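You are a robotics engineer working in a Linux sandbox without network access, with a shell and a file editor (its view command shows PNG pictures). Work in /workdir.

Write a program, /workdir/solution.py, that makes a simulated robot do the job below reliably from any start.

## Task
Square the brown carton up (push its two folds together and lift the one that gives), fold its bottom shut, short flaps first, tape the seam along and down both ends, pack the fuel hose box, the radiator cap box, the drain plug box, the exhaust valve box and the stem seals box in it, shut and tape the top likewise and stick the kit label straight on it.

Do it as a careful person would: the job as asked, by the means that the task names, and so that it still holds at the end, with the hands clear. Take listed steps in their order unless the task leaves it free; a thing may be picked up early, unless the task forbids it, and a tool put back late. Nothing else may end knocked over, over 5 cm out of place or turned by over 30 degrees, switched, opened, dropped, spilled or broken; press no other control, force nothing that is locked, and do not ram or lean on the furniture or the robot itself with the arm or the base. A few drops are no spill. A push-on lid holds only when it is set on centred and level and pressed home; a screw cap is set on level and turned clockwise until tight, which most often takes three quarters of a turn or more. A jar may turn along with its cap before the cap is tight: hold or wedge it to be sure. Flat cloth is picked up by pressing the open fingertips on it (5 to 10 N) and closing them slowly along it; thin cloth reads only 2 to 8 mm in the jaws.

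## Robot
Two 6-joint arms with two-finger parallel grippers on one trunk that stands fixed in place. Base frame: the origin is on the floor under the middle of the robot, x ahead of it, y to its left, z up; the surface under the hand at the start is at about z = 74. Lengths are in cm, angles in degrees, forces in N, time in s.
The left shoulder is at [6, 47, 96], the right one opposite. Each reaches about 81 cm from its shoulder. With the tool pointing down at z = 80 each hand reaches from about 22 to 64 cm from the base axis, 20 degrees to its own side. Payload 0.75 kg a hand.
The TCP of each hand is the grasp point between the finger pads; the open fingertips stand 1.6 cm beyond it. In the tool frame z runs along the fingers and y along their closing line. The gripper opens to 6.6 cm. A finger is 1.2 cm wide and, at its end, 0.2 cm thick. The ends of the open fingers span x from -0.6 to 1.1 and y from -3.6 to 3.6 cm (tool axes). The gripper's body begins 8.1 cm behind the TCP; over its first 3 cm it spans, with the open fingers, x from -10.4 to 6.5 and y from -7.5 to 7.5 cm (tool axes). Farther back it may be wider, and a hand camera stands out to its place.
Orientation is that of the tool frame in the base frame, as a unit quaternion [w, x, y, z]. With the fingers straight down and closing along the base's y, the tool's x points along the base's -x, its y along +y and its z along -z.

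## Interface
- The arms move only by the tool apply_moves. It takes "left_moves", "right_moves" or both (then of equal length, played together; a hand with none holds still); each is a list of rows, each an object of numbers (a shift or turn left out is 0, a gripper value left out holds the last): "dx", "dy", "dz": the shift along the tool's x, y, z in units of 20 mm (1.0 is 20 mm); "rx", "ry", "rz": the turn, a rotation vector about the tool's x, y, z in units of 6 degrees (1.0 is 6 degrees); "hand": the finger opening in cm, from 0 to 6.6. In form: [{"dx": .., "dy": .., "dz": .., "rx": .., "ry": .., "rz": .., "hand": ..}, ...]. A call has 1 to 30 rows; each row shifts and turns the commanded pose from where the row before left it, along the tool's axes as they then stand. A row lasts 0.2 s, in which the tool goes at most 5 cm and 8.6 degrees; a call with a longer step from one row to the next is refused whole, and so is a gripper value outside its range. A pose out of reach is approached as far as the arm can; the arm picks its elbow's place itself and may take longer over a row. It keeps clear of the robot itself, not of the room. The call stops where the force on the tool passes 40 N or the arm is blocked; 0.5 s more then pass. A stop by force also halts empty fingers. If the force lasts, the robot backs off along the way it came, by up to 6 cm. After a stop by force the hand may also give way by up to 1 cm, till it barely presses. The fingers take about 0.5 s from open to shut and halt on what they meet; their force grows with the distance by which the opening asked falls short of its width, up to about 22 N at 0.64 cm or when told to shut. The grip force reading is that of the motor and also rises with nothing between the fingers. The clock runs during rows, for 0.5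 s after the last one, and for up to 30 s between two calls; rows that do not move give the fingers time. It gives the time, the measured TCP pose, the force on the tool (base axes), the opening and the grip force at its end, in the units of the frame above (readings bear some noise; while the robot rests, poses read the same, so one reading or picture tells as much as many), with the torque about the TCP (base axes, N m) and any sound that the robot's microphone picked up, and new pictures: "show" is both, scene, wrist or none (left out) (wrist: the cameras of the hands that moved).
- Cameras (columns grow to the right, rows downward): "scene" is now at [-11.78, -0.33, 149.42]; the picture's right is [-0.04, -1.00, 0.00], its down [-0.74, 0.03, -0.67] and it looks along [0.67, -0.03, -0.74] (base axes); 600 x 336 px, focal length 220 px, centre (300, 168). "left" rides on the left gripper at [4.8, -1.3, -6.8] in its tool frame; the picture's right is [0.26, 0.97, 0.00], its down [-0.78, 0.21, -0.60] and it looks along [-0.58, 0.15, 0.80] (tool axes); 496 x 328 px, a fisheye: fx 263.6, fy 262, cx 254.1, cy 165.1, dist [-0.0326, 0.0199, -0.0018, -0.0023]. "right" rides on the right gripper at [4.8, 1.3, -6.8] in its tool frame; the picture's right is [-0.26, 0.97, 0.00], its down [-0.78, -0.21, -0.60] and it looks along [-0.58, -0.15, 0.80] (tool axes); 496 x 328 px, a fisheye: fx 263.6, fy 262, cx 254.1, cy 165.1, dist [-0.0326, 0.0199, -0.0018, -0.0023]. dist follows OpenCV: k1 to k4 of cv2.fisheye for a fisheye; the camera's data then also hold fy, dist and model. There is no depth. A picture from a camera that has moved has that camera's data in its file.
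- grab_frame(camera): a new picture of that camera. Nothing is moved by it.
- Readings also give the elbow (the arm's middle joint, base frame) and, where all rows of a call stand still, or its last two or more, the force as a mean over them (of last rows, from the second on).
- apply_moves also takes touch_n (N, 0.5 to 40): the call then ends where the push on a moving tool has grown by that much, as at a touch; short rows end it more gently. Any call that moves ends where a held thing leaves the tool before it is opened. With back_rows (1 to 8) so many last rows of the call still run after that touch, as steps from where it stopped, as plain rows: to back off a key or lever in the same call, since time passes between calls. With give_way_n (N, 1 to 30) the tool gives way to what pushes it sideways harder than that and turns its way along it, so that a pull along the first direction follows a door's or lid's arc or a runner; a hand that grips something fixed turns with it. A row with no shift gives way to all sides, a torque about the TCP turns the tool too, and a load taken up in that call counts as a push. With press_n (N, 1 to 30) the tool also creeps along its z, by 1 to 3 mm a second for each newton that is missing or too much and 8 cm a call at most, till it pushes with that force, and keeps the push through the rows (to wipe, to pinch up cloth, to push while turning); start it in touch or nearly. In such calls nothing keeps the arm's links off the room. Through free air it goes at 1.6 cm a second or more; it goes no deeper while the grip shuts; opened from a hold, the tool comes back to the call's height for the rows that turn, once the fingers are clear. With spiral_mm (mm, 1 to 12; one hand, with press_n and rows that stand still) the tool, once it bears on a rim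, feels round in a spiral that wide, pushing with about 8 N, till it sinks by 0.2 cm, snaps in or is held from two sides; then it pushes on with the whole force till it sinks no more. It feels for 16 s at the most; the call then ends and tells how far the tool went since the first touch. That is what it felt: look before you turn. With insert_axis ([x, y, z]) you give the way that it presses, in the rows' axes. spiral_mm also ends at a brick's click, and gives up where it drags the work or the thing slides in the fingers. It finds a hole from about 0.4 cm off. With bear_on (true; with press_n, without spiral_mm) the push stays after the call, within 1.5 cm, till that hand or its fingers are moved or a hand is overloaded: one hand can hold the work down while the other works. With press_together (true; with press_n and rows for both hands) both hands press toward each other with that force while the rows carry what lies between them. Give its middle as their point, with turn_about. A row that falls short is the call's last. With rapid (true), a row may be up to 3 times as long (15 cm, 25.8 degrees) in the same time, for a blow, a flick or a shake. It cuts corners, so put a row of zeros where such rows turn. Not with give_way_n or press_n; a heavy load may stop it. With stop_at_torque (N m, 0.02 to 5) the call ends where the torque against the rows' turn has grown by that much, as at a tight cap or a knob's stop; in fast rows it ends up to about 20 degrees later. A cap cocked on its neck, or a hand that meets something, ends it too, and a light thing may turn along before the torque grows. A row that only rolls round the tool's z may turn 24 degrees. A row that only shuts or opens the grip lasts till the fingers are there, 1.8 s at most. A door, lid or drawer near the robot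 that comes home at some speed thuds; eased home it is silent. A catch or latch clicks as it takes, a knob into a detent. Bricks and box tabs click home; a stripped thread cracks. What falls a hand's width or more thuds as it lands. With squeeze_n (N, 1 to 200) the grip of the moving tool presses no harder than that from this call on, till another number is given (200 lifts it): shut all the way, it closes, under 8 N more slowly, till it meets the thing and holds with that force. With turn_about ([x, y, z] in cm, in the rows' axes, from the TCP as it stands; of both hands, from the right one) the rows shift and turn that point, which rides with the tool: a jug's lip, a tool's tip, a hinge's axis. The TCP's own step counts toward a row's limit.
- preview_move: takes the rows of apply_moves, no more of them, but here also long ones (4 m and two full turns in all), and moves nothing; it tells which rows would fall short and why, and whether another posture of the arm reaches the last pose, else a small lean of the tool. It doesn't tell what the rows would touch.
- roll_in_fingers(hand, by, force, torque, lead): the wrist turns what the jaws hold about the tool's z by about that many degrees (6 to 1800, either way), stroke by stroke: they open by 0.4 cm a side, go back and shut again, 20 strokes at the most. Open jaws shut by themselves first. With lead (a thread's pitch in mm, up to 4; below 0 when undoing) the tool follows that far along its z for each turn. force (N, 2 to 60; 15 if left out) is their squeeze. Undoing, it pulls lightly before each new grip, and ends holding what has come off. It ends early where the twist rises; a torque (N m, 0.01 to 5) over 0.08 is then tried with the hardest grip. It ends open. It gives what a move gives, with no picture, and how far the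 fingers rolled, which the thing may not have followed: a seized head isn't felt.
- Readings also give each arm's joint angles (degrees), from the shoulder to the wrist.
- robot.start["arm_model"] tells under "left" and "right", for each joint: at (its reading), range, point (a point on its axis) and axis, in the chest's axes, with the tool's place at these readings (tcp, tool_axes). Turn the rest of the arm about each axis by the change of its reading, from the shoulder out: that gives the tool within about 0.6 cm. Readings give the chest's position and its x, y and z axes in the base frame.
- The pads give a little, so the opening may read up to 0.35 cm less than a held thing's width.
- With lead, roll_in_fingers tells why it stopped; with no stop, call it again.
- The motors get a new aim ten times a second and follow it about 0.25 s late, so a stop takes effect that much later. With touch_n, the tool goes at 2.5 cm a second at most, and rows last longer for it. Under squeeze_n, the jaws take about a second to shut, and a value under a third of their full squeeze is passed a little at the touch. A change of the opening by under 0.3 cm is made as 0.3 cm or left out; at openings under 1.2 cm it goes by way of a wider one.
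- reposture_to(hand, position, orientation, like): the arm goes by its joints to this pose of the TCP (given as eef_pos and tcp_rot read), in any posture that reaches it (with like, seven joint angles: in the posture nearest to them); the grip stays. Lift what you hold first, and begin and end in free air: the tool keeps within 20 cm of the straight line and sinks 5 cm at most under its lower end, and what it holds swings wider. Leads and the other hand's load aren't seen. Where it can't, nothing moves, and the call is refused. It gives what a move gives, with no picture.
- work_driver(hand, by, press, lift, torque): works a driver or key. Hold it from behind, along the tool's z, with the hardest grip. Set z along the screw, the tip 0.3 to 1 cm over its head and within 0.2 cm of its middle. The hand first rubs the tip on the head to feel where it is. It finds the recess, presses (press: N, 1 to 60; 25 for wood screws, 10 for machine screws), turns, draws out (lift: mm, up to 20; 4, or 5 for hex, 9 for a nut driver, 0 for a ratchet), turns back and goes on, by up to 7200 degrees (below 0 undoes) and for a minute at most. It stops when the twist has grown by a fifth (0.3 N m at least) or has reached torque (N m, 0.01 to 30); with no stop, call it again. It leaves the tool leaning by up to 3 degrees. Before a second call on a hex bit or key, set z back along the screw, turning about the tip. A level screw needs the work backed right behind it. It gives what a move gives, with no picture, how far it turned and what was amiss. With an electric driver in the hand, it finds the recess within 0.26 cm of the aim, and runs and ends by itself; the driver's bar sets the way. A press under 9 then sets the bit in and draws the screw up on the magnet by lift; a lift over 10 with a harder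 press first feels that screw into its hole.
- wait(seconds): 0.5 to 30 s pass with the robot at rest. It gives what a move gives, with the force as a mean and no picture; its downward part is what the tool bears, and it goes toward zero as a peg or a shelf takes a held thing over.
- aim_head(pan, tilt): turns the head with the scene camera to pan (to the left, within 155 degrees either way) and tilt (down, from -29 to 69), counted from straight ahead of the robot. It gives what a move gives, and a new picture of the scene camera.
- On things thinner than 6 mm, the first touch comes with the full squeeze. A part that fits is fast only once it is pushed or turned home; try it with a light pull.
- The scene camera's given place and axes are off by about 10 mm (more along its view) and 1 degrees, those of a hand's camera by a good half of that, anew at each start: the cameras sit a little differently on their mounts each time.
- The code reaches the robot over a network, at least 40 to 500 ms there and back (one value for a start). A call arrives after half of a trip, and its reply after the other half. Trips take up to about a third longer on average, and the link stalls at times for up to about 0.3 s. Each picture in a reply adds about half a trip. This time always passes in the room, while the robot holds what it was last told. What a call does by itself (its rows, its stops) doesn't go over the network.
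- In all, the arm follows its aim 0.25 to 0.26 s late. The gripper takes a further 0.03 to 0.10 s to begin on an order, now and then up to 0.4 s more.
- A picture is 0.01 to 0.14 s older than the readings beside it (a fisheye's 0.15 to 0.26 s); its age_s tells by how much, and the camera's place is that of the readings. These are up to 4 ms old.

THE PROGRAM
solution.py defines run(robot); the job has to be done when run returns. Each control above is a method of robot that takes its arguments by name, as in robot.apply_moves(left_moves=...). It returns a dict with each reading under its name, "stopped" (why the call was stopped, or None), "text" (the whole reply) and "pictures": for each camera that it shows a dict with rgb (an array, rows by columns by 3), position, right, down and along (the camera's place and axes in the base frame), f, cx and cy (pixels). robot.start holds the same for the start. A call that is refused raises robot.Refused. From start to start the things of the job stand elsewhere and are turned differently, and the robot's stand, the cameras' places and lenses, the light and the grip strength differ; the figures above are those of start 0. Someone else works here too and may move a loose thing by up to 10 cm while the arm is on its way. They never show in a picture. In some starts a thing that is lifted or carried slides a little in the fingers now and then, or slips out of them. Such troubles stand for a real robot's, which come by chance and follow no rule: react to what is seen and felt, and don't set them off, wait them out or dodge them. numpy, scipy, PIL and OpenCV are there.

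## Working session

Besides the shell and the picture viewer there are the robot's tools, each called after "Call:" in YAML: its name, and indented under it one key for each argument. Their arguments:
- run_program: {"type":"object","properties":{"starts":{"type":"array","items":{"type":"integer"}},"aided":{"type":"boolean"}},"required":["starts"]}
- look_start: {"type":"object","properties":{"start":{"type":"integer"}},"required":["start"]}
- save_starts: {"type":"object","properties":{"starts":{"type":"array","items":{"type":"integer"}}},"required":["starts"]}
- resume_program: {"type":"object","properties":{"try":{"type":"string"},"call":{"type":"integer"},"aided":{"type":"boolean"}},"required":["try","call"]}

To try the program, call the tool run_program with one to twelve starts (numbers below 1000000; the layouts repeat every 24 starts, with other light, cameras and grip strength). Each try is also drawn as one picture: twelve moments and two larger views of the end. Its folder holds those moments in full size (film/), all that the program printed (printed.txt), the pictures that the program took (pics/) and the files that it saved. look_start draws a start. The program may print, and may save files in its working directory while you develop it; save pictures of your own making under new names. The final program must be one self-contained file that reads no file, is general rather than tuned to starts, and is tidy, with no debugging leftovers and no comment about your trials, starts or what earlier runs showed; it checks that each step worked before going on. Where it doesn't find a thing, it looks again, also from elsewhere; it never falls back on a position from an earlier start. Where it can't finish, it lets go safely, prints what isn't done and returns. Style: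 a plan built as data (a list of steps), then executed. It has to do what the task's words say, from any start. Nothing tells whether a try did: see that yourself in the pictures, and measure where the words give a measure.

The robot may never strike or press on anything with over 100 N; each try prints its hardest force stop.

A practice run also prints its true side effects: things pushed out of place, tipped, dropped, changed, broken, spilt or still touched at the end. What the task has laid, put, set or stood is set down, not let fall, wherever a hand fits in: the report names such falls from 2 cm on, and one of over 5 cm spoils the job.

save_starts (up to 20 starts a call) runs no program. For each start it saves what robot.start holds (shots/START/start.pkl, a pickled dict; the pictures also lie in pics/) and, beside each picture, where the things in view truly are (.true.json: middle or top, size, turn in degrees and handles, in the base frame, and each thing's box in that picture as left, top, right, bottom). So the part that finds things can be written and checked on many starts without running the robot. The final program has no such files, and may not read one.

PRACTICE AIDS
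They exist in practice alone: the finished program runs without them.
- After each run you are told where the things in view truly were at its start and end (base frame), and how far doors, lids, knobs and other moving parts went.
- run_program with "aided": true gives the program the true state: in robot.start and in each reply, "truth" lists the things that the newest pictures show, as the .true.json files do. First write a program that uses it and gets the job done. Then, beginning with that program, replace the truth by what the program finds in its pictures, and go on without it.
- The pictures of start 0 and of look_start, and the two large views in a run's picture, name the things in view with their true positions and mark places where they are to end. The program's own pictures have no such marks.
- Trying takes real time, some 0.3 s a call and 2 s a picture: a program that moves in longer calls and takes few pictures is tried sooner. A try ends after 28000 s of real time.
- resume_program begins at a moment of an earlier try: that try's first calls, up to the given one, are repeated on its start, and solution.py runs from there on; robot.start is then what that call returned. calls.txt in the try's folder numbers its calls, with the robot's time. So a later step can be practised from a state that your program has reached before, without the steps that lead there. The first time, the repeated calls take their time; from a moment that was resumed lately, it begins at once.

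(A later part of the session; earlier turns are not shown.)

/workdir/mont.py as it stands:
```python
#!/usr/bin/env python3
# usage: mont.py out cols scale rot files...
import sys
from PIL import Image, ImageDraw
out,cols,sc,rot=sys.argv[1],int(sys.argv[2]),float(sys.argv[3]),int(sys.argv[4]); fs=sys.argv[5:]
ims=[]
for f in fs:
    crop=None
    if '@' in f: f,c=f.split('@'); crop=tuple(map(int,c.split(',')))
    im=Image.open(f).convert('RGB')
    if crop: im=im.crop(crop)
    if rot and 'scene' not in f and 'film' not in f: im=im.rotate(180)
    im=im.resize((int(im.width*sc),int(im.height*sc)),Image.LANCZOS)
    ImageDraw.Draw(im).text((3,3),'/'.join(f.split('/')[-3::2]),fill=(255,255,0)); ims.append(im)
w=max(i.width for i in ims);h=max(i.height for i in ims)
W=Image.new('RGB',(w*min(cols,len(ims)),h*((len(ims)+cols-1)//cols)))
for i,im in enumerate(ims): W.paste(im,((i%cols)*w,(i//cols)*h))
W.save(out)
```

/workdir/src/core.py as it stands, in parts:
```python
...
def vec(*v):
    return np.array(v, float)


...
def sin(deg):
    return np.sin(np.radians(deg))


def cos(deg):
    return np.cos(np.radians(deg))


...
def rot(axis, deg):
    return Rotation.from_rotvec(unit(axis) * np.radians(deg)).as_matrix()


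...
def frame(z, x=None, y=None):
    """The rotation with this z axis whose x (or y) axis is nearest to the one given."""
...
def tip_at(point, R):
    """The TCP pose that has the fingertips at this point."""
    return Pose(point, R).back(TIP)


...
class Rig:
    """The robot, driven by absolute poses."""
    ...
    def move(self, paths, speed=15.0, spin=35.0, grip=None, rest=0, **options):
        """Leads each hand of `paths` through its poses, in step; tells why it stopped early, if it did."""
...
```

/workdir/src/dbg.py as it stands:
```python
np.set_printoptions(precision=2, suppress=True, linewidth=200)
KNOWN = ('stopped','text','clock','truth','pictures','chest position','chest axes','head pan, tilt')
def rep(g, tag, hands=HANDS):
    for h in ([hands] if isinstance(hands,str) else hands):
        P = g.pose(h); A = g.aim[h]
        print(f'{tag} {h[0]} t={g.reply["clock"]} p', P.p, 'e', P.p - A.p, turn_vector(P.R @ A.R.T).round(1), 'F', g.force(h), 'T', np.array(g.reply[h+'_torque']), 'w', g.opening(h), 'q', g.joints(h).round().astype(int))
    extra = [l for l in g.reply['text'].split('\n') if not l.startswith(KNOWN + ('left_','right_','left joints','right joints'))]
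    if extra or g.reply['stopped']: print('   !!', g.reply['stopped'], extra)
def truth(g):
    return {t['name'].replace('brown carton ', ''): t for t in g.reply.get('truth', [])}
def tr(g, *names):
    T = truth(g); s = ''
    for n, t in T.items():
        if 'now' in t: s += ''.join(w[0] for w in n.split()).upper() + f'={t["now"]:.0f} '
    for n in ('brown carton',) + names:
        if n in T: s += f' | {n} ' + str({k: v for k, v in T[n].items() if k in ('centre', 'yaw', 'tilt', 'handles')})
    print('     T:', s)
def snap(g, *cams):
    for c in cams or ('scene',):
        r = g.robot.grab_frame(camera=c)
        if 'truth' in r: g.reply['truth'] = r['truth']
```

```bash
cd /workdir; grep -v "stops so far: .'\]$" runs/007_start5/printed.txt | head -28 | cut -c1-200; grep stopped runs/007_start5/printed.txt;  P=runs/007_start5/pics; F=($(ls $P/*.png)); ./mont.py v/a.png 3 1.1 1 ${F[@]:3:6}
```

```text
above l t=3.5 p [38.59 22.7  88.46] e [ 0.09 -0.17  0.62] [-0.3 -0.8 -0.8] F [ 0.6 -0.5  2. ] T [ 0.01  0.09 -0.08] w 0.0 q [ 22  12 118  45  46  81]
above r t=3.5 p [ 40.95 -22.79  88.53] e [-0.05  0.39  0.58] [ 1.1 -0.5  0.2] F [-0.7 -0.1  2.4] T [-0.02 -0.08 -0.03] w 0.0 q [ 24  15 110  32  49 -87]
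down l t=5.8 p [38.57 22.72 76.33] e [ 0.07 -0.15  0.49] [-0.4 -0.2  0.1] F [-2.1  0.9  2.4] T [-0.07  0.07 -0.12] w 0.0 q [ 22  30 120  66  34  55]
down r t=5.8 p [ 41.19 -22.61  76.75] e [0.19 0.57 0.8 ] [ 1.3 -0.2  0.1] F [0.1 0.1 2.4] T [-0.04  0.08  0.06] w 0.0 q [  24   31  112   46   34 -104]
     T: RW=2 LW=2 RTF=-0 LTF=0 BW=178 LBF=0 RBF=-0 BTF=0  | brown carton {'centre': [38.5, 8.5, 74.2], 'yaw': -90.0, 'tilt': 0}
push l t=8.2 p [38.4  21.76 76.2 ] e [-0.1   0.09  0.36] [-0.4 -0.2 -0. ] F [-3.5  2.   1.8] T [-0.02  0.12 -0.1 ] w 0.0 q [ 24  30 119  66  33  56]
push r t=8.2 p [ 40.82 -20.83  76.33] e [-0.18  0.15  0.38] [1.1 0.4 0.1] F [-3.6 -2.5  2.1] T [0.04 0.07 0.03] w 0.0 q [  26   32  111   45   34 -101]
     T: RW=2 LW=2 RTF=-0 LTF=0 BW=178 LBF=0 RBF=-0 BTF=0  | brown carton {'centre': [38.3, 9.3, 74.2], 'yaw': -89.0, 'tilt': 0}
push l t=9.2 p [38.4  21.75 76.2 ] e [-0.1   0.08  0.36] [-0.4 -0.2 -0. ] F [-2.8  2.   2.3] T [-0.06  0.07 -0.12] w 0.0 q [ 24  30 119  66  33  56]
push r t=9.2 p [ 40.79 -20.37  76.4 ] e [-0.21  0.11  0.45] [1.1 0.4 0.1] F [-3.8 -2.7  2.2] T [0.05 0.08 0.03] w 0.0 q [  27   32  110   45   34 -100]
     T: LW=2 RW=2 LTF=0 RTF=-0 BW=178 LBF=0 RBF=-0 FTF=0  | brown carton {'centre': [38.2, 9.7, 74.2], 'yaw': -88.0, 'tilt': 0}
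a6 l t=10.3 p [38.4  21.75 76.2 ] e [-0.1   0.08  0.36] [-0.4 -0.2 -0. ] F [-2.9  2.9  2.5] T [-0.06  0.1  -0.13] w 0.0 q [ 24  30 119  66  33  56]
a6 r t=10.3 p [ 40.86 -19.6   76.95] e [-0.14  0.41 -0.29] [0.3 0.4 0.2] F [ 3.4  1.5 -2.6] T [-0.06 -0.11 -0.02] w 0.0 q [  26   32  111   53   35 -108]
     T: LW=2 RW=2 LTF=0 RTF=-0 BW=178 LBF=0 RBF=-0 FTF=0  | brown carton {'centre': [38.1, 10.6, 74.3], 'yaw': -88.0, 'tilt': 1}
a12 l t=11.4 p [38.4  21.75 76.2 ] e [-0.1   0.08  0.36] [-0.4 -0.2 -0. ] F [-3.5  1.7  3.1] T [-0.07  0.01 -0.1 ] w 0.0 q [ 24  30 119  66  33  56]
a12 r t=11.4 p [ 40.68 -19.25  77.9 ] e [-0.32  0.3  -0.76] [-0.1  1.   0.4] F [ 3.8  1.8 -2.5] T [-0.11 -0.08 -0.04] w 0.0 q [  24   32  113   65   39 -120]
     T: LW=2 RW=2 LTF=0 RTF=-0 LBF=0 BW=178 FTF=0 RBF=-0  | brown carton {'centre': [38.0, 11.3, 74.7], 'yaw': -88.0, 'tilt': 2}
a20 l t=13.1 p [38.45 21.8  76.22] e [-0.05  0.13  0.38] [-0.4 -0.1  0.1] F [-8.4  9.2 16.5] T [ 0.1  -0.05  0.03] w 0.0 q [ 24  30 119  66  34  56]
a20 r t=13.1 p [ 41.29 -19.24  80.02] e [ 0.29 -0.42 -0.34] [-0.4 -0.2 -0.2] F [ 3.  -8.  -0.3] T [-0.22 -0.11  0.01] w 0.0 q [  20   32  115   79   47 -136]
     T: LW=2 RW=2 LTF=0 RTF=-0 LBF=0 FTF=0 BW=178 RBF=-0  | brown carton {'centre': [38.0, 11.4, 75.4], 'yaw': -88.0, 'tilt': 6}
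a30 l t=14.2 p [38.7  22.05 76.31] e [0.2  0.38 0.47] [-0.4 -0.2  0.6] F [-9.9 15.1 19.4] T [0.12 0.03 0.04] w 0.0 q [ 23  30 119  66  34  56]
a30 r t=14.2 p [ 42.17 -18.7   82.61] e [ 1.17 -1.23  0.41] [-0.3 -0.6 -1.7] F [  2.3 -19.7   4.5] T [-0.18 -0.07  0.05] w 0.0 q [  17   34  115   90   56 -145]
     T: LW=2 RW=2 LTF=0 RTF=-0 LBF=0 FTF=0 BW=178 RBF=-0  | brown carton {'centre': [38.4, 11.7, 76.3], 'yaw': -87.0, 'tilt': 10}
a45 l t=15.6 p [39.1  22.47 76.49] e [0.6  0.8  0.65] [-0.4 -0.5  1.2] F [-8.2 21.2 22.6] T [0.12 0.15 0.09] w 0.0 q [ 22  30 119  65  34  56]
a45 r t=15.6 p [ 43.08 -17.55  85.08] e [ 2.08 -2.65  0.43] [ 0.1 -0.3 -4.3] F [ -1.6 -33.1   8. ] T [-0.16 -0.05  0.04] w 0.0 q [  17   34  115   97   62 -147]
     T: LW=2 LTF=0 RW=2 RTF=-0 LBF=0 FTF=0 BW=178 RBF=-0  | brown carton {'centre': [38.9, 12.5, 77.1], 'yaw': -86.0, 'tilt': 14}
a60 l t=17.9 p [39.24 22.55 76.59] e [0.74 0.88 0.75] [-0.5 -0.6  1.5] F [-1.2  3.3  6.3] T [ 0.05 -0.03  0.06] w 0.0 q [ 22  30 119  66  33  56]
a60 r t=17.9 p [ 45.49 -17.18  85.98] e [0. 0. 0.] [0. 0. 0.] F [ 2.2 -0.5 -1.8] T [-0.05 -0.01 -0.04] w 0.0 q [  17   34  112   99   60 -144]
   !! stopped in row 4 (right hand): the arm was blocked (hand on something outside); the commanded pose is now the measured one ['stops so far: 1']
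   !! stopped in row 9 (right hand): the arm was blocked (hand on something outside); the commanded pose is now the measured one ['stops so far: 2']
   !! stopped in row 9 (right hand): the arm was blocked (hand on something outside); the commanded pose is now the measured one ['stops so far: 3']
```

View /workdir/v/a.png

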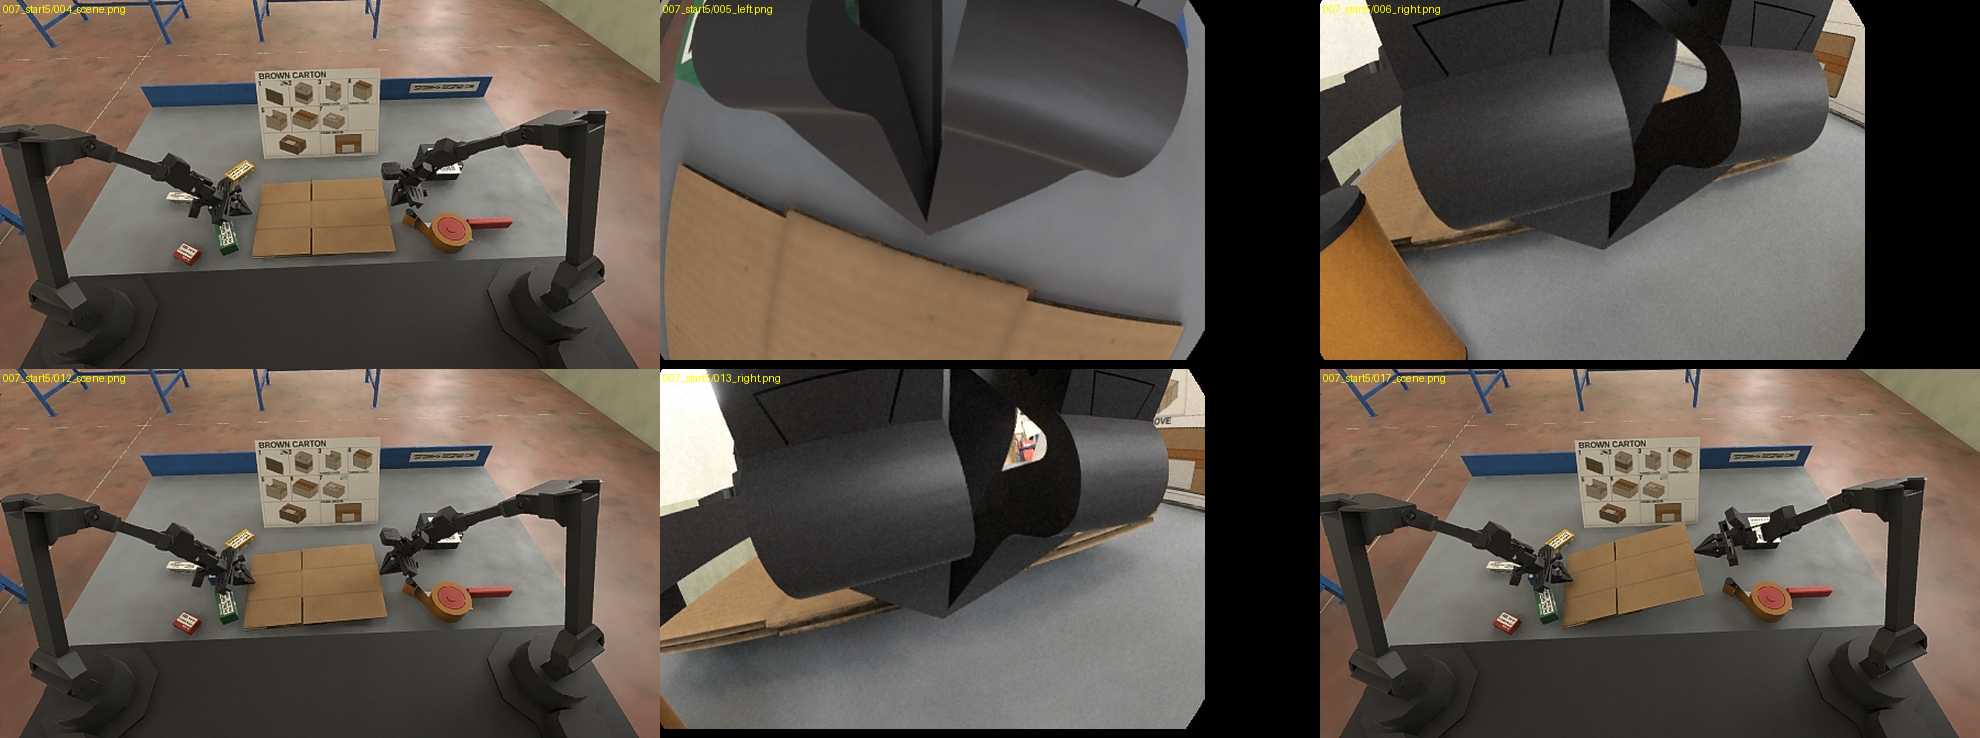

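```bash
cd /workdir; sed -i "s/:.0f} '/:.1f} '/; s/'head pan, tilt')/'head pan, tilt','stops so far')/" src/dbg.py; cat > src/e2.py <<'EOF'
def run(robot):
    g = Rig(robot)
    def RL(t): return frame([0, -sin(t), -cos(t)], x=-X)
    def RR(t): return frame([0.0, sin(t), -cos(t)], x=[0,-cos(t),-sin(t)])
    L = tip_at([38.5, 21.6, 73.0], RL(28))
    R = tip_at([39.5, -22.3, 74.3], RR(25))
    g.move({'left': L + 12*Z, 'right': R + 12*Z}, grip={'left': 0, 'right': 0})
    g.move({'left': L, 'right': R}, speed=8); rep(g, 'down'); snap(g, 'scene', 'left', 'right'); tr(g)
    for dy in [2,2.5,3,3.5,4,4.5,5]:
        if g.move({'right': R + dy*Y}, speed=3): break
        rep(g, f'push{dy}'); tr(g)
        if truth(g)['left wall']['now']>4: break
    snap(g, 'left', 'right')
    for dz in [1,2,3]:
        g.move({'right': R + dy*Y+dz*Z}, speed=3); rep(g, f'up{dz}'); tr(g)
EOF
cat src/core.py src/dbg.py src/e2.py > solution.py
```

```text
(no output)
```

Call:
run_program:
  starts: [5]
  aided: true

```text
start 5: the program ran to its end; ended at 18 s after 17 calls; force stops 0; side effects: kit carton is still touched; kit carton right is still touched; kit carton back is still touched; kit carton left is still touched; picture: runs/008_start5/film.png
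truly, at the start (base frame, cm): brown carton middle [38.5, 8.5, 74.2], turned -90.0 degrees; fuel hose box middle [31.5, 28.2, 76.0], turned 21.0 degrees; brown carton inside top [34.0, 8.5, 82.8], turned -90.0 degrees; radiator cap box middle [42.8, 32.2, 76.0], turned 180.0 degrees; drain plug box middle [57.0, 28.3, 75.3], turned -42.0 degrees; exhaust valve box middle [46.1, 44.4, 75.4], turned -96.0 degrees; stem seals box middle [26.6, 38.4, 75.1], turned 62.0 degrees; kit label middle [53.5, -40.5, 81.5], turned -90.0 degrees; brown carton back bottom flap middle [29.1, -8.5, 75.2], turned to 0.0 degrees (shut 90.0, open 0.0); brown carton back wall middle [38.5, -8.5, 75.2], turned to 178.0 degrees (shut 90.0, open 0.0); brown carton front bottom flap middle [29.1, 8.5, 74.2], turned to 0.0 degrees (shut 90.0, open 0.0); brown carton left bottom flap middle [29.5, 12.0, 74.9], turned to 0.0 degrees (shut 90.0, open 0.0); brown carton left wall middle [38.5, 12.0, 74.9], turned to 2.0 degrees (shut 90.0, open 0.0); brown carton back top flap middle [47.9, -8.5, 75.2], turned to 0.0 degrees (shut 90.0, open 0.0); brown carton front top flap middle [47.9, 8.5, 74.2], turned to 0.0 degrees (shut 90.0, open 0.0); brown carton left top flap middle [47.5, 12.0, 74.9], turned to 0.0 degrees (shut 90.0, open 0.0)
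truly, at the end (base frame, cm): brown carton middle [38.7, 10.2, 74.5], turned -90.0 degrees; fuel hose box middle [31.5, 28.2, 76.0], turned 21.0 degrees; brown carton inside top [34.3, 10.5, 83.2], turned -90.0 degrees; radiator cap box middle [42.8, 32.2, 76.0], turned 180.0 degrees; drain plug box middle [57.0, 28.3, 75.3], turned -42.0 degrees; exhaust valve box middle [46.1, 44.4, 75.4], turned -96.0 degrees; stem seals box middle [26.6, 38.4, 75.1], turned 62.0 degrees; kit label middle [53.5, -40.5, 81.5], turned -90.0 degrees; brown carton right wall middle [38.7, -10.3, 75.3], turned to 2.0 degrees (shut 90.0, open 0.0); brown carton left wall middle [38.8, 13.8, 75.1], turned to 2.0 degrees (shut 90.0, open 0.0); brown carton left top flap middle [47.7, 13.7, 75.1], turned to 0.0 degrees (shut 90.0, open 0.0); brown carton right top flap middle [47.6, -10.3, 75.3], turned to -0.0 degrees (shut 90.0, open 0.0); brown carton back wall middle [38.7, -6.7, 75.9], turned to 178.0 degrees (shut 90.0, open 0.0); brown carton right bottom flap middle [29.7, -10.2, 75.3], turned to -0.0 degrees (shut 90.0, open 0.0); brown carton left bottom flap middle [29.8, 13.8, 75.1], turned to 0.0 degrees (shut 90.0, open 0.0); brown carton back top flap middle [48.0, -6.8, 75.9], turned to 0.0 degrees (shut 90.0, open 0.0)
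truly, parts that move: brown carton back bottom flap turns from 90 (shut) to 0 (open) degrees: 0 at the start, 0 to 0 on the way, 0 at the end; brown carton back wall turns from 90 (shut) to 0 (open) degrees: 178 at the start, 178 to 178 on the way, 178 at the end; brown carton front bottom flap turns from 90 (shut) to 0 (open) degrees: 0 at the start, 0 to 0 on the way, 0 at the end; brown carton left bottom flap turns from 90 (shut) to 0 (open) degrees: 0 at the start, 0 to 0 on the way, 0 at the end; brown carton left wall turns from 90 (shut) to 0 (open) degrees: 2 at the start, 2 to 2 on the way, 2 at the end; brown carton back top flap turns from 90 (shut) to 0 (open) degrees: 0 at the start, 0 to 0 on the way, 0 at the end; brown carton front top flap turns from 90 (shut) to 0 (open) degrees: 0 at the start, 0 to 0 on the way, -0 at the end; brown carton left top flap turns from 90 (shut) to 0 (open) degrees: 0 at the start, 0 to 0 on the way, 0 at the end
 [ 0.29 -1.06  0.35] [ 0.3  0.1 -1. ] F [ -4.4 -15.2   4.8] T [-0.14  0.06  0.01] w 0.0 q [ 29  32 112  46  31 -99]
     T: RW=2.0 LW=2.0 LTF=0.0 RTF=-0.0 BW=178.0 LBF=0.0 FTF=0.0 BTF=0.0  | brown carton {'centre': [38.7, 9.9, 74.2], 'yaw': -89.0, 'tilt': 0}
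push4.5 l t=12.8 p [38.81 22.46 75.27] e [0.31 0.11 0.86] [-0.6 -0.6  0.6] F [-5.4 11.  17.4] T [-0.04  0.28 -0.09] w 0.0 q [ 25  31 118  58  30 -26]
push4.5 r t=12.8 p [ 39.97 -19.87  76.1 ] e [ 0.47 -1.39  0.35] [ 0.2  0.1 -1.1] F [ -3.7 -20.    8.2] T [-0.18  0.16  0.06] w 0.0 q [ 29  32 112  45  31 -98]
     T: RW=2.0 LW=2.0 LTF=0.0 RTF=-0.0 BW=178.0 LBF=0.0 FTF=0.0 BTF=0.0  | brown carton {'centre': [38.8, 10.0, 74.2], 'yaw': -89.0, 'tilt': 0}
push5 l t=13.7 p [38.91 22.57 75.27] e [0.41 0.22 0.86] [-0.6 -0.6  0.9] F [-5.5 13.  18.8] T [-0.01  0.29 -0.09] w 0.0 q [ 24  31 118  58  30 -26]
push5 r t=13.7 p [ 40.14 -19.69  76.1 ] e [ 0.64 -1.71  0.35] [ 0.1  0.1 -1.5] F [ -4.9 -23.7  10.7] T [-0.23  0.16  0.04] w 0.0 q [ 29  32 111  45  31 -98]
     T: RW=2.0 LW=2.0 LTF=0.0 RTF=-0.0 BW=178.0 LBF=0.0 FTF=0.0 BTF=0.0  | brown carton {'centre': [38.9, 10.2, 74.2], 'yaw': -89.0, 'tilt': 0}
up1 l t=15.5 p [38.95 22.61 75.27] e [0.45 0.26 0.86] [-0.6 -0.6  0.9] F [-6.6 13.7 20.5] T [-0.05  0.28 -0.08] w 0.0 q [ 24  31 118  58  30 -26]
up1 r t=15.5 p [ 40.04 -19.63  76.15] e [ 0.54 -1.65 -0.6 ] [-0.4  0.4 -1.5] F [ -0.7 -17.6   2.8] T [-0.21 -0.08 -0.01] w 0.0 q [ 29  32 111  44  32 -96]
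     T: RW=2.0 LW=2.0 LTF=0.0 RTF=-0.0 BW=178.0 RBF=-0.0 LBF=0.0 FTF=0.0  | brown carton {'centre': [38.9, 10.2, 74.2], 'yaw': -89.0, 'tilt': 0}
up2 l t=16.6 p [38.95 22.61 75.27] e [0.45 0.26 0.86] [-0.6 -0.6  0.9] F [-6.3 12.7 21.1] T [-0.03  0.27 -0.07] w 0.0 q [ 24  31 118  58  30 -26]
up2 r t=16.6 p [ 39.42 -19.58  76.13] e [-0.08 -1.6  -1.62] [-1.2  1.7 -1.1] F [  2.2 -13.   -4.1] T [-0.17 -0.07 -0.06] w 0.0 q [ 30  32 111  42  33 -94]
     T: RW=2.0 LW=2.0 LTF=0.0 RTF=-0.0 BW=178.0 RBF=-0.0 LBF=0.0 FTF=0.0  | brown carton {'centre': [38.8, 10.2, 74.2], 'yaw': -90.0, 'tilt': 0}
up3 l t=17.7 p [38.95 22.61 75.27] e [0.45 0.26 0.86] [-0.6 -0.6  0.9] F [-5.2 12.7 20.3] T [-0.1   0.27 -0.09] w 0.0 q [ 24  31 118  58  30 -26]
up3 r t=17.7 p [ 39.34 -19.55  77.  ] e [-0.16 -1.57 -1.75] [-1.1  1.8 -0.9] F [  1.3 -12.6  -3.2] T [-0.13  0.01 -0.03] w 0.0 q [ 30  31 111  40  34 -92]
     T: RW=2.0 LW=2.0 LTF=0.0 RTF=-0.0 BW=178.0 RBF=-0.0 LBF=0.0 FTF=-0.0  | brown carton {'centre': [38.7, 10.2, 74.5], 'yaw': -90.0, 'tilt': 1}
```

```bash
cd /workdir; head -12 runs/008_start5/printed.txt | cut -c1-170;  P=runs/008_start5/pics; F=($(ls $P/*.png)); ./mont.py v/a.png 2 1.9 1 ${F[@]:6:2}
```

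```text
down l t=5.8 p [38.53 22.16 75.28] e [ 0.03 -0.19  0.87] [-0.6 -0.5 -0.1] F [-7.2  6.5 13.4] T [ 0.    0.19 -0.17] w 0.0 q [ 25  31 118  58  30 -26]
down r t=5.8 p [ 39.66 -22.37  76.56] e [0.16 0.61 0.81] [ 1.1 -0.4 -0.2] F [0.7 0.2 2.4] T [-0.04  0.08  0.06] w 0.0 q [  25   30  116   48   32 -106]
     T: RW=2.0 LW=2.0 RTF=-0.0 LTF=0.0 BW=178.0 LBF=0.0 BTF=0.0 FTF=0.0  | brown carton {'centre': [38.5, 8.5, 74.2], 'yaw': -90.0, 'tilt': 0}
push2 l t=8.2 p [38.54 22.14 75.27] e [ 0.04 -0.21  0.86] [-0.6 -0.5 -0.1] F [-7.2  6.2 12.4] T [-0.04  0.25 -0.15] w 0.0 q [ 25  31 118  58  30 -26]
push2 r t=8.2 p [ 39.3  -20.84  76.29] e [-0.2   0.14  0.54] [ 0.8  0.2 -0.3] F [-4.  -3.8  2. ] T [ 0.05  0.06 -0.02] w 0.0 q [  28   31  114   48   32 -102]
     T: RW=2.0 LW=2.0 LTF=0.0 RTF=-0.0 BW=178.0 LBF=0.0 BTF=0.0 FTF=0.0  | brown carton {'centre': [38.5, 9.3, 74.2], 'yaw': -90.0, 'tilt': 0}
push2.5 l t=9.2 p [38.54 22.15 75.27] e [ 0.04 -0.2   0.86] [-0.6 -0.5 -0.1] F [-6.1  6.8 12.7] T [-0.05  0.22 -0.14] w 0.0 q [ 25  31 118  58  30 -26]
push2.5 r t=9.2 p [ 39.28 -20.47  76.23] e [-0.22  0.01  0.48] [ 0.7  0.2 -0.4] F [-3.8 -4.8  2.1] T [0.01 0.12 0.  ] w 0.0 q [  28   31  114   47   31 -102]
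     T: LW=2.0 RW=2.0 LTF=0.0 RTF=-0.0 BW=178.0 LBF=0.0 FTF=0.0 BTF=0.0  | brown carton {'centre': [38.5, 9.7, 74.2], 'yaw': -90.0, 'tilt': 0}
push3 l t=10.1 p [38.57 22.14 75.27] e [ 0.07 -0.21  0.86] [-0.7 -0.4  0.1] F [-5.1  4.5  9.9] T [-0.04  0.24 -0.13] w 0.0 q [ 25  31 118  58  30 -26]
push3 r t=10.1 p [ 39.36 -20.31  76.07] e [-0.14 -0.33  0.32] [ 0.6  0.4 -0.5] F [-3.6 -6.7  2.2] T [0.01 0.11 0.03] w 0.0 q [  28   31  114   47   31 -101]
     T: RW=2.0 LW=2.0 LTF=0.0 RTF=-0.0 BW=178.0 LBF=0.0 FTF=0.0 BTF=0.0  | brown carton {'centre': [38.5, 9.7, 74.2], 'yaw': -90.0, 'tilt': 0}
```

View /workdir/v/a.png

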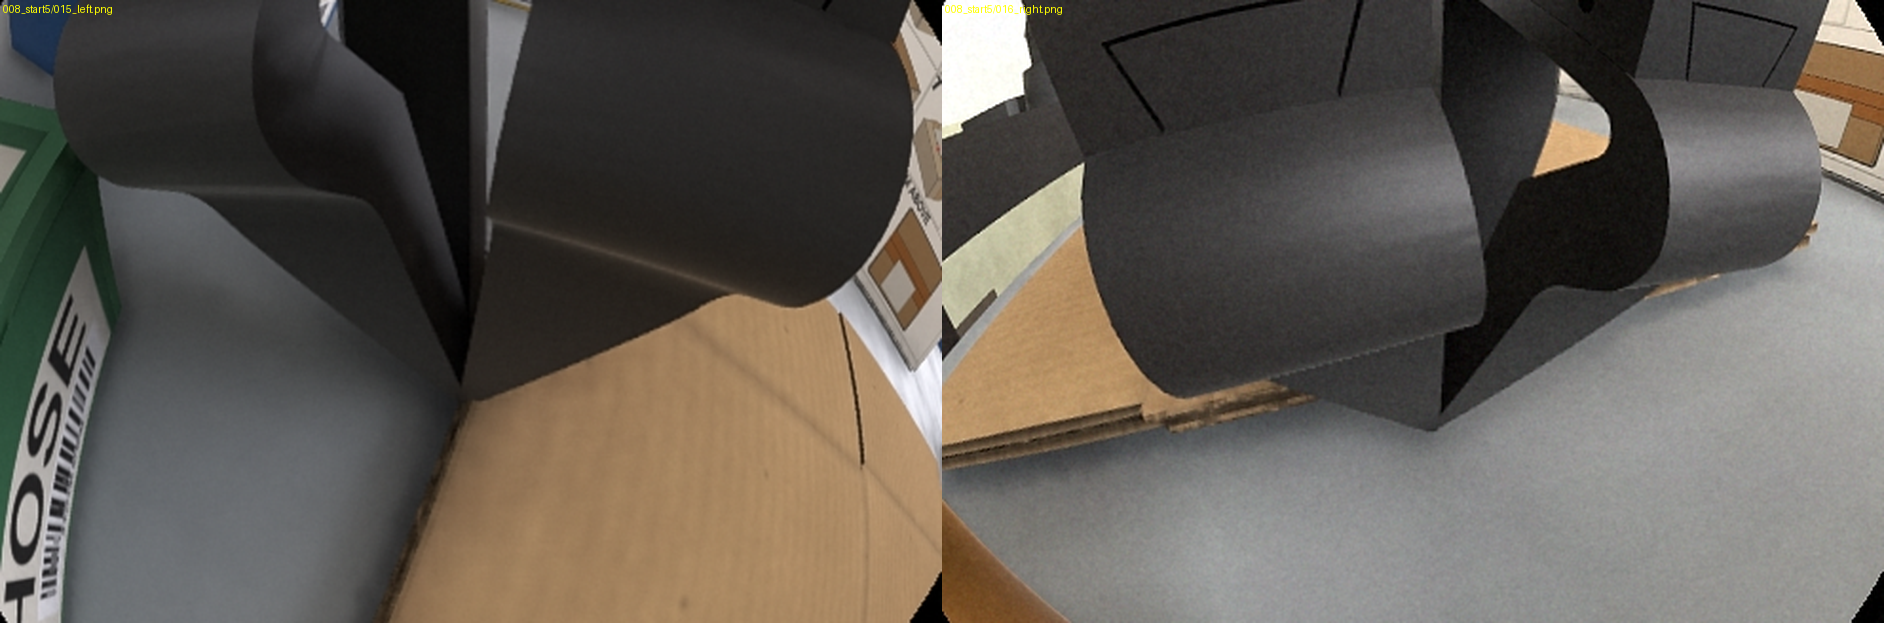

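```bash
cd /workdir; cat > src/e2.py <<'EOF'
def run(robot):
    g = Rig(robot)
    def RL(t): return frame([0, -sin(t), -cos(t)], x=-Y)
    def RR(t): return rot(Z,8) @ frame([0.0, sin(t), -cos(t)], x=[0,-cos(t),-sin(t)])
    L = tip_at([42.3, 22.0, 73.2], RL(25))
    R = tip_at([42.3, -22.3, 73.7], RR(48))
    g.move({'left': L + 12*Z, 'right': R + 12*Z}, grip={'left': 0, 'right': 0})
    g.move({'left': L, 'right': R}, speed=8); rep(g, 'down'); snap(g, 'scene'); tr(g)
    for dy in [2,2.5,3,3.5,4,4.5,5]:
        if g.move({'right': R + dy*Y}, speed=3): break
        rep(g, f'push{dy}'); tr(g)
        if truth(g)['left wall']['now']>4: break
    snap(g, 'left', 'right')
    for dz in [1,2,3]:
        g.move({'right': R + dy*Y+dz*Z}, speed=3); rep(g, f'up{dz}'); tr(g)
    print(' '*3000)
EOF
cat src/core.py src/dbg.py src/e2.py > solution.py
```

```text
(no output)
```

Call:
run_program:
  starts: [5]
  aided: true

```text
start 5: the program ran to its end; ended at 18 s after 15 calls; force stops 0; side effects: kit carton is still touched; kit carton left top is still touched; kit carton back top is still touched; kit carton right top is still touched; kit carton front top is still touched; picture: runs/009_start5/film.png
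truly, at the start (base frame, cm): brown carton middle [38.5, 8.5, 74.2], turned -90.0 degrees; fuel hose box middle [31.5, 28.2, 76.0], turned 21.0 degrees; brown carton inside top [34.0, 8.5, 82.8], turned -90.0 degrees; radiator cap box middle [42.8, 32.2, 76.0], turned 180.0 degrees; drain plug box middle [57.0, 28.3, 75.3], turned -42.0 degrees; exhaust valve box middle [46.1, 44.4, 75.4], turned -96.0 degrees; stem seals box middle [26.6, 38.4, 75.1], turned 62.0 degrees; kit label middle [53.5, -40.5, 81.5], turned -90.0 degrees; brown carton back bottom flap middle [29.1, -8.5, 75.2], turned to 0.0 degrees (shut 90.0, open 0.0); brown carton back wall middle [38.5, -8.5, 75.2], turned to 178.0 degrees (shut 90.0, open 0.0); brown carton front bottom flap middle [29.1, 8.5, 74.2], turned to 0.0 degrees (shut 90.0, open 0.0); brown carton left bottom flap middle [29.5, 12.0, 74.9], turned to 0.0 degrees (shut 90.0, open 0.0); brown carton left wall middle [38.5, 12.0, 74.9], turned to 2.0 degrees (shut 90.0, open 0.0); brown carton back top flap middle [47.9, -8.5, 75.2], turned to 0.0 degrees (shut 90.0, open 0.0); brown carton front top flap middle [47.9, 8.5, 74.2], turned to 0.0 degrees (shut 90.0, open 0.0); brown carton left top flap middle [47.5, 12.0, 74.9], turned to 0.0 degrees (shut 90.0, open 0.0)
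truly, at the end (base frame, cm): brown carton middle [38.0, 11.0, 74.3], turned -93.0 degrees; fuel hose box middle [31.5, 28.2, 76.0], turned 21.0 degrees; brown carton inside top [33.6, 11.2, 82.9], turned -93.0 degrees; radiator cap box middle [42.8, 32.2, 76.0], turned 180.0 degrees; drain plug box middle [57.0, 28.3, 75.3], turned -42.0 degrees; exhaust valve box middle [46.1, 44.4, 75.4], turned -96.0 degrees; stem seals box middle [26.6, 38.4, 75.1], turned 62.0 degrees; kit label middle [53.5, -40.5, 81.5], turned -90.0 degrees; brown carton right top flap middle [45.9, -9.9, 74.7], turned to -0.5 degrees (shut 90.0, open 0.0); brown carton left top flap middle [47.2, 14.1, 75.2], turned to -0.0 degrees (shut 90.0, open 0.0); brown carton left wall middle [38.2, 14.5, 75.2], turned to 3.5 degrees (shut 90.0, open 0.0); brown carton right wall middle [36.9, -9.5, 74.7], turned to 3.5 degrees (shut 90.0, open 0.0); brown carton back top flap middle [46.5, -6.4, 75.6], turned to 0.0 degrees (shut 90.0, open 0.0); brown carton front top flap middle [47.4, 10.5, 74.3], turned to 0.0 degrees (shut 90.0, open 0.0); brown carton back wall middle [37.1, -5.9, 75.6], turned to 176.5 degrees (shut 90.0, open 0.0); brown carton left bottom flap middle [29.2, 15.0, 75.2], turned to 0.0 degrees (shut 90.0, open 0.0)
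truly, parts that move: brown carton back bottom flap turns from 90 (shut) to 0 (open) degrees: 0 at the start, 0 to 0 on the way, 0 at the end; brown carton back wall turns from 90 (shut) to 0 (open) degrees: 178 at the start, 176.5 to 178 on the way, 176.5 at the end; brown carton front bottom flap turns from 90 (shut) to 0 (open) degrees: 0 at the start, 0 to 0.1 on the way, 0.1 at the end; brown carton left bottom flap turns from 90 (shut) to 0 (open) degrees: 0 at the start, 0 to 0 on the way, 0 at the end; brown carton left wall turns from 90 (shut) to 0 (open) degrees: 2 at the start, 2 to 3.5 on the way, 3.5 at the end; brown carton back top flap turns from 90 (shut) to 0 (open) degrees: 0 at the start, 0 to 0 on the way, 0 at the end; brown carton front top flap turns from 90 (shut) to 0 (open) degrees: 0 at the start, 0 to 0 on the way, 0 at the end; brown carton left top flap turns from 90 (shut) to 0 (open) degrees: 0 at the start, 0 to 0 on the way, -0 at the end
```

```bash
cd /workdir; cut -c1-125 runs/009_start5/printed.txt | tail -n +7;  P=runs/009_start5/pics; F=($(ls $P/*.png)); ./mont.py v/a.png 2 1.6 1 ${F[@]:4:2}
```

```text
push2.5 l t=9.0 p [42.61 22.65 75.3 ] e [ 0.31 -0.03  0.65] [-0.3 -0.5  0.5] F [-0.6  4.7  9. ] T [-0.08  0.11 -0.02] w 0.0 q
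push2.5 r t=9.0 p [ 42.71 -21.08  75.71] e [ 0.24 -0.1   0.94] [ 1.3 -0.3 -0.5] F [-3.7 -6.5  7.8] T [0.06 0.06 0.13] w 0.0 q
     T: LTF=0.0 LW=2.0 BW=178.0 FTF=0.0 BTF=0.0 LBF=0.0 BBF=0.0 FBF=0.0  | brown carton {'centre': [38.4, 9.8, 74.2], 'yaw': 
push3 l t=9.9 p [42.69 22.78 75.27] e [0.39 0.1  0.62] [-0.3 -0.5  0.8] F [-1.1  6.4  8.6] T [-0.09  0.1  -0.01] w 0.0 q [ 23
push3 r t=9.9 p [ 42.83 -20.93  75.71] e [ 0.36 -0.45  0.94] [ 1.3 -0.1 -0.7] F [ -6.2 -11.1   9.9] T [0.07 0.09 0.07] w 0.0 
     T: LTF=0.0 LW=2.0 BW=178.0 FTF=0.0 BTF=0.0 LBF=0.0 BBF=0.0 FBF=0.0  | brown carton {'centre': [38.4, 10.0, 74.2], 'yaw':
push3.5 l t=10.9 p [42.79 22.9  75.3 ] e [0.49 0.22 0.65] [-0.3 -0.5  0.9] F [-0.7  7.4 11.2] T [0.   0.08 0.01] w 0.0 q [ 23
push3.5 r t=10.9 p [ 43.04 -20.77  75.74] e [ 0.57 -0.79  0.97] [ 1.1 -0.3 -1.1] F [ -3.4 -13.2  12. ] T [0.09 0.06 0.17] w 0
     T: LTF=0.0 LW=2.0 BW=178.0 FTF=0.0 BTF=0.0 LBF=0.0 BBF=0.0 FBF=0.0  | brown carton {'centre': [38.5, 10.1, 74.2], 'yaw':
push4 l t=11.8 p [42.89 23.07 75.28] e [0.59 0.39 0.63] [-0.3 -0.6  1.1] F [-0.8  9.5 13.1] T [-0.04  0.07 -0.02] w 0.0 q [ 2
push4 r t=11.8 p [ 43.33 -20.58  75.74] e [ 0.86 -1.1   0.97] [ 0.8 -0.5 -1.5] F [ -4.3 -16.7  11.3] T [0.11 0.05 0.16] w 0.0
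     T: LTF=0.0 LW=2.0 FTF=0.0 BTF=0.0 BW=178.0 LBF=0.0 FBF=0.0 BBF=0.0  | brown carton {'centre': [38.5, 10.3, 74.2], 'yaw':
push4.5 l t=12.7 p [43.03 23.27 75.29] e [0.73 0.59 0.64] [-0.2 -0.6  1.3] F [-0.6 12.4 13.3] T [0.01 0.1  0.04] w 0.0 q [ 23
push4.5 r t=12.7 p [ 43.39 -20.08  75.74] e [ 0.92 -1.1   0.97] [ 0.8 -0.5 -1.3] F [ -4.5 -18.   13.1] T [-0.03  0.1   0.19] 
     T: LTF=0.0 LW=2.6 BTF=0.0 FTF=0.0 BW=177.4 LBF=0.0 FBF=0.1 BBF=0.0  | brown carton {'centre': [38.2, 10.6, 74.2], 'yaw':
push5 l t=13.6 p [43.19 23.51 75.28] e [0.89 0.83 0.63] [-0.1 -0.7  1.5] F [-0.5 14.2 13.5] T [0.05 0.09 0.05] w 0.0 q [ 22  
push5 r t=13.6 p [ 43.42 -19.84  75.76] e [ 0.95 -1.36  0.99] [ 0.9 -0.5 -1.5] F [ -5.3 -21.   14. ] T [-0.01  0.09  0.21] w 
     T: LTF=0.0 LW=2.6 BTF=0.0 FTF=0.0 BW=177.4 LBF=0.0 BBF=0.0 FBF=0.1  | brown carton {'centre': [38.2, 10.8, 74.2], 'yaw':
up1 l t=15.4 p [43.21 23.54 75.29] e [0.91 0.86 0.64] [-0.1 -0.7  1.5] F [-0.3 14.  14.3] T [0.03 0.09 0.05] w 0.0 q [ 22  34
up1 r t=15.4 p [ 43.44 -19.83  75.78] e [ 0.97 -1.35  0.01] [ 0.7  0.3 -2.3] F [  1.  -16.3   9.1] T [ 0.02 -0.02  0.08] w 0.
     T: RTF=-0.0 LTF=0.0 RW=2.6 LW=2.6 BTF=0.0 FTF=0.0 BW=177.4 LBF=0.0  | brown carton {'centre': [38.2, 10.8, 74.2], 'yaw':
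up2 l t=16.5 p [43.22 23.55 75.29] e [0.92 0.87 0.64] [-0.1 -0.7  1.5] F [ 0.8 13.3 14.4] T [0.02 0.07 0.08] w 0.0 q [ 22  34
up2 r t=16.5 p [ 43.11 -19.74  75.8 ] e [ 0.64 -1.26 -0.97] [-0.1  0.9 -1.7] F [  5.  -13.2  -1.9] T [-0.11 -0.04 -0.02] w 0.
     T: RTF=-0.0 LTF=0.0 LW=2.7 RW=2.7 BTF=0.0 FTF=0.0 BW=177.3 LBF=0.0  | brown carton {'centre': [38.3, 10.9, 74.2], 'yaw':
up3 l t=17.6 p [43.21 23.53 75.29] e [0.91 0.85 0.64] [-0.1 -0.7  1.5] F [-1.7 10.2  9. ] T [0.02 0.03 0.1 ] w 0.0 q [ 22  34
up3 r t=17.6 p [ 42.68 -19.62  76.28] e [ 0.21 -1.14 -1.49] [-0.5  1.5 -1.2] F [  4.7 -10.9  -4.6] T [-0.12 -0.07 -0.05] w 0.
     T: RTF=-0.5 LTF=-0.0 LW=3.5 RW=3.5 BTF=0.0 FTF=0.0 BW=176.5 LBF=0.0  | brown carton {'centre': [38.0, 11.0, 74.3], 'yaw'
                                                                                                                             
```

View /workdir/v/a.png

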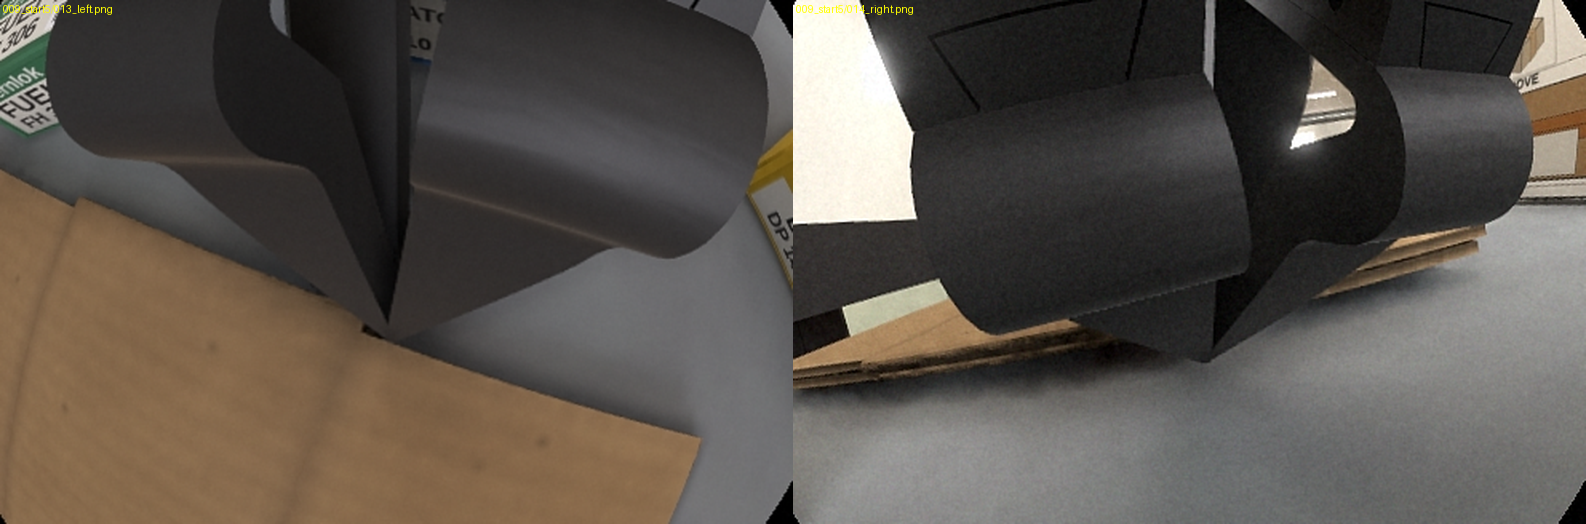

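```bash
cd /workdir; cat > src/e2.py <<'EOF'
def run(robot):
    g = Rig(robot)
    def RL(t): return frame([0, -sin(t), -cos(t)], x=-Y)
    def RR(t): return rot(Z,8) @ frame([0.0, sin(t), -cos(t)], x=[0,-cos(t),-sin(t)])
    L = tip_at([42.3, 22.0, 73.2], RL(25))
    R = tip_at([42.3, -22.3, 73.7], RR(48))
    g.aim = {'left': L, 'right': R+vec(0,5,3)}
    for dy,dz in [(5.3,4),(5.6,5)]:
        g.move({'right': R + dy*Y+dz*Z}, speed=3); rep(g, f'up{dz}'); tr(g)
    H = vec(41, -1.2, 74.2)
    for a, r, t in [(22, 15.5, 55), (30, 15.5, 62), (45, 15, 70), (30, 15.5, 62), (20, 15.5, 62), (45,15,70), (60, 14, 70), (75, 13, 70), (90, 13, 70), (75, 13, 70), (60, 13, 70), (45, 14, 70),(30,14.5,62)]:
        P={'right': tip_at(H + r*vec(0, -cos(a), sin(a)), RR(t))}
        if a==60: P['left']=tip_at([42.3, 22.5, 73.7], RL(40))
        g.move(P, speed=6); rep(g, f'a{a}','right'); tr(g)
        if a in (60, 90): snap(g, 'scene')
    print(' '*3000)
EOF
cat src/core.py src/dbg.py src/e2.py > solution.py
```

```text
(no output)
```

Call:
resume_program:
  try: "009_start5"
  call: 15
  aided: true

```text
start 5: the program ran to its end; ended at 39 s after 18 calls; force stops 0; side effects: kit carton right top is still touched; picture: runs/010_start5/film.png
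truly, at the start (base frame, cm): brown carton middle [38.5, 8.5, 74.2], turned -90.0 degrees; fuel hose box middle [31.5, 28.2, 76.0], turned 21.0 degrees; brown carton inside top [34.0, 8.5, 82.8], turned -90.0 degrees; radiator cap box middle [42.8, 32.2, 76.0], turned 180.0 degrees; drain plug box middle [57.0, 28.3, 75.3], turned -42.0 degrees; exhaust valve box middle [46.1, 44.4, 75.4], turned -96.0 degrees; stem seals box middle [26.6, 38.4, 75.1], turned 62.0 degrees; kit label middle [53.5, -40.5, 81.5], turned -90.0 degrees; brown carton back bottom flap middle [29.1, -8.5, 75.2], turned to 0.0 degrees (shut 90.0, open 0.0); brown carton back wall middle [38.5, -8.5, 75.2], turned to 178.0 degrees (shut 90.0, open 0.0); brown carton front bottom flap middle [29.1, 8.5, 74.2], turned to 0.0 degrees (shut 90.0, open 0.0); brown carton left bottom flap middle [29.5, 12.0, 74.9], turned to 0.0 degrees (shut 90.0, open 0.0); brown carton left wall middle [38.5, 12.0, 74.9], turned to 2.0 degrees (shut 90.0, open 0.0); brown carton back top flap middle [47.9, -8.5, 75.2], turned to 0.0 degrees (shut 90.0, open 0.0); brown carton front top flap middle [47.9, 8.5, 74.2], turned to 0.0 degrees (shut 90.0, open 0.0); brown carton left top flap middle [47.5, 12.0, 74.9], turned to 0.0 degrees (shut 90.0, open 0.0)
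truly, at the end (base frame, cm): brown carton middle [36.7, 11.3, 76.3], turned -97.0 degrees; fuel hose box middle [31.6, 28.6, 76.0], turned 18.0 degrees; brown carton inside top [32.2, 13.4, 84.8], turned -97.0 degrees; radiator cap box middle [42.8, 32.5, 76.0], turned -178.0 degrees; drain plug box middle [57.0, 28.3, 75.3], turned -42.0 degrees; exhaust valve box middle [46.1, 44.5, 75.4], turned -96.0 degrees; stem seals box middle [26.6, 38.4, 75.1], turned 62.0 degrees; kit label middle [53.5, -40.5, 81.5], turned -90.0 degrees; brown carton right top flap middle [43.0, -9.2, 82.2], turned to 1.0 degrees (shut 90.0, open 0.0); brown carton right wall middle [34.1, -8.1, 81.9], turned to 15.1 degrees (shut 90.0, open 0.0); brown carton back top flap middle [43.9, -5.1, 84.0], turned to -0.1 degrees (shut 90.0, open 0.0); brown carton left top flap middle [46.1, 14.4, 78.4], turned to 0.5 degrees (shut 90.0, open 0.0); brown carton left wall middle [37.1, 15.5, 78.2], turned to 15.1 degrees (shut 90.0, open 0.0); brown carton back wall middle [34.6, -3.9, 83.8], turned to 164.9 degrees (shut 90.0, open 0.0); brown carton front top flap middle [46.0, 10.2, 76.5], turned to 0.3 degrees (shut 90.0, open 0.0); brown carton right bottom flap middle [25.2, -7.0, 81.7], turned to 0.0 degrees (shut 90.0, open 0.0)
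truly, parts that move: brown carton back bottom flap turns from 90 (shut) to 0 (open) degrees: 0 at the start, 0 to 0 on the way, 0 at the end; brown carton back wall turns from 90 (shut) to 0 (open) degrees: 178 at the start, 155.3 to 178 on the way, 164.9 at the end; brown carton front bottom flap turns from 90 (shut) to 0 (open) degrees: 0 at the start, 0 to 0.7 on the way, 0.7 at the end; brown carton left bottom flap turns from 90 (shut) to 0 (open) degrees: 0 at the start, 0 to 0 on the way, -0 at the end; brown carton left wall turns from 90 (shut) to 0 (open) degrees: 2 at the start, 2 to 24.7 on the way, 15.1 at the end; brown carton back top flap turns from 90 (shut) to 0 (open) degrees: 0 at the start, -0.1 to 0 on the way, -0.1 at the end; brown carton front top flap turns from 90 (shut) to 0 (open) degrees: 0 at the start, 0 to 0.4 on the way, 0.3 at the end; brown carton left top flap turns from 90 (shut) to 0 (open) degrees: 0 at the start, 0 to 0.7 on the way, 0.5 at the end
```

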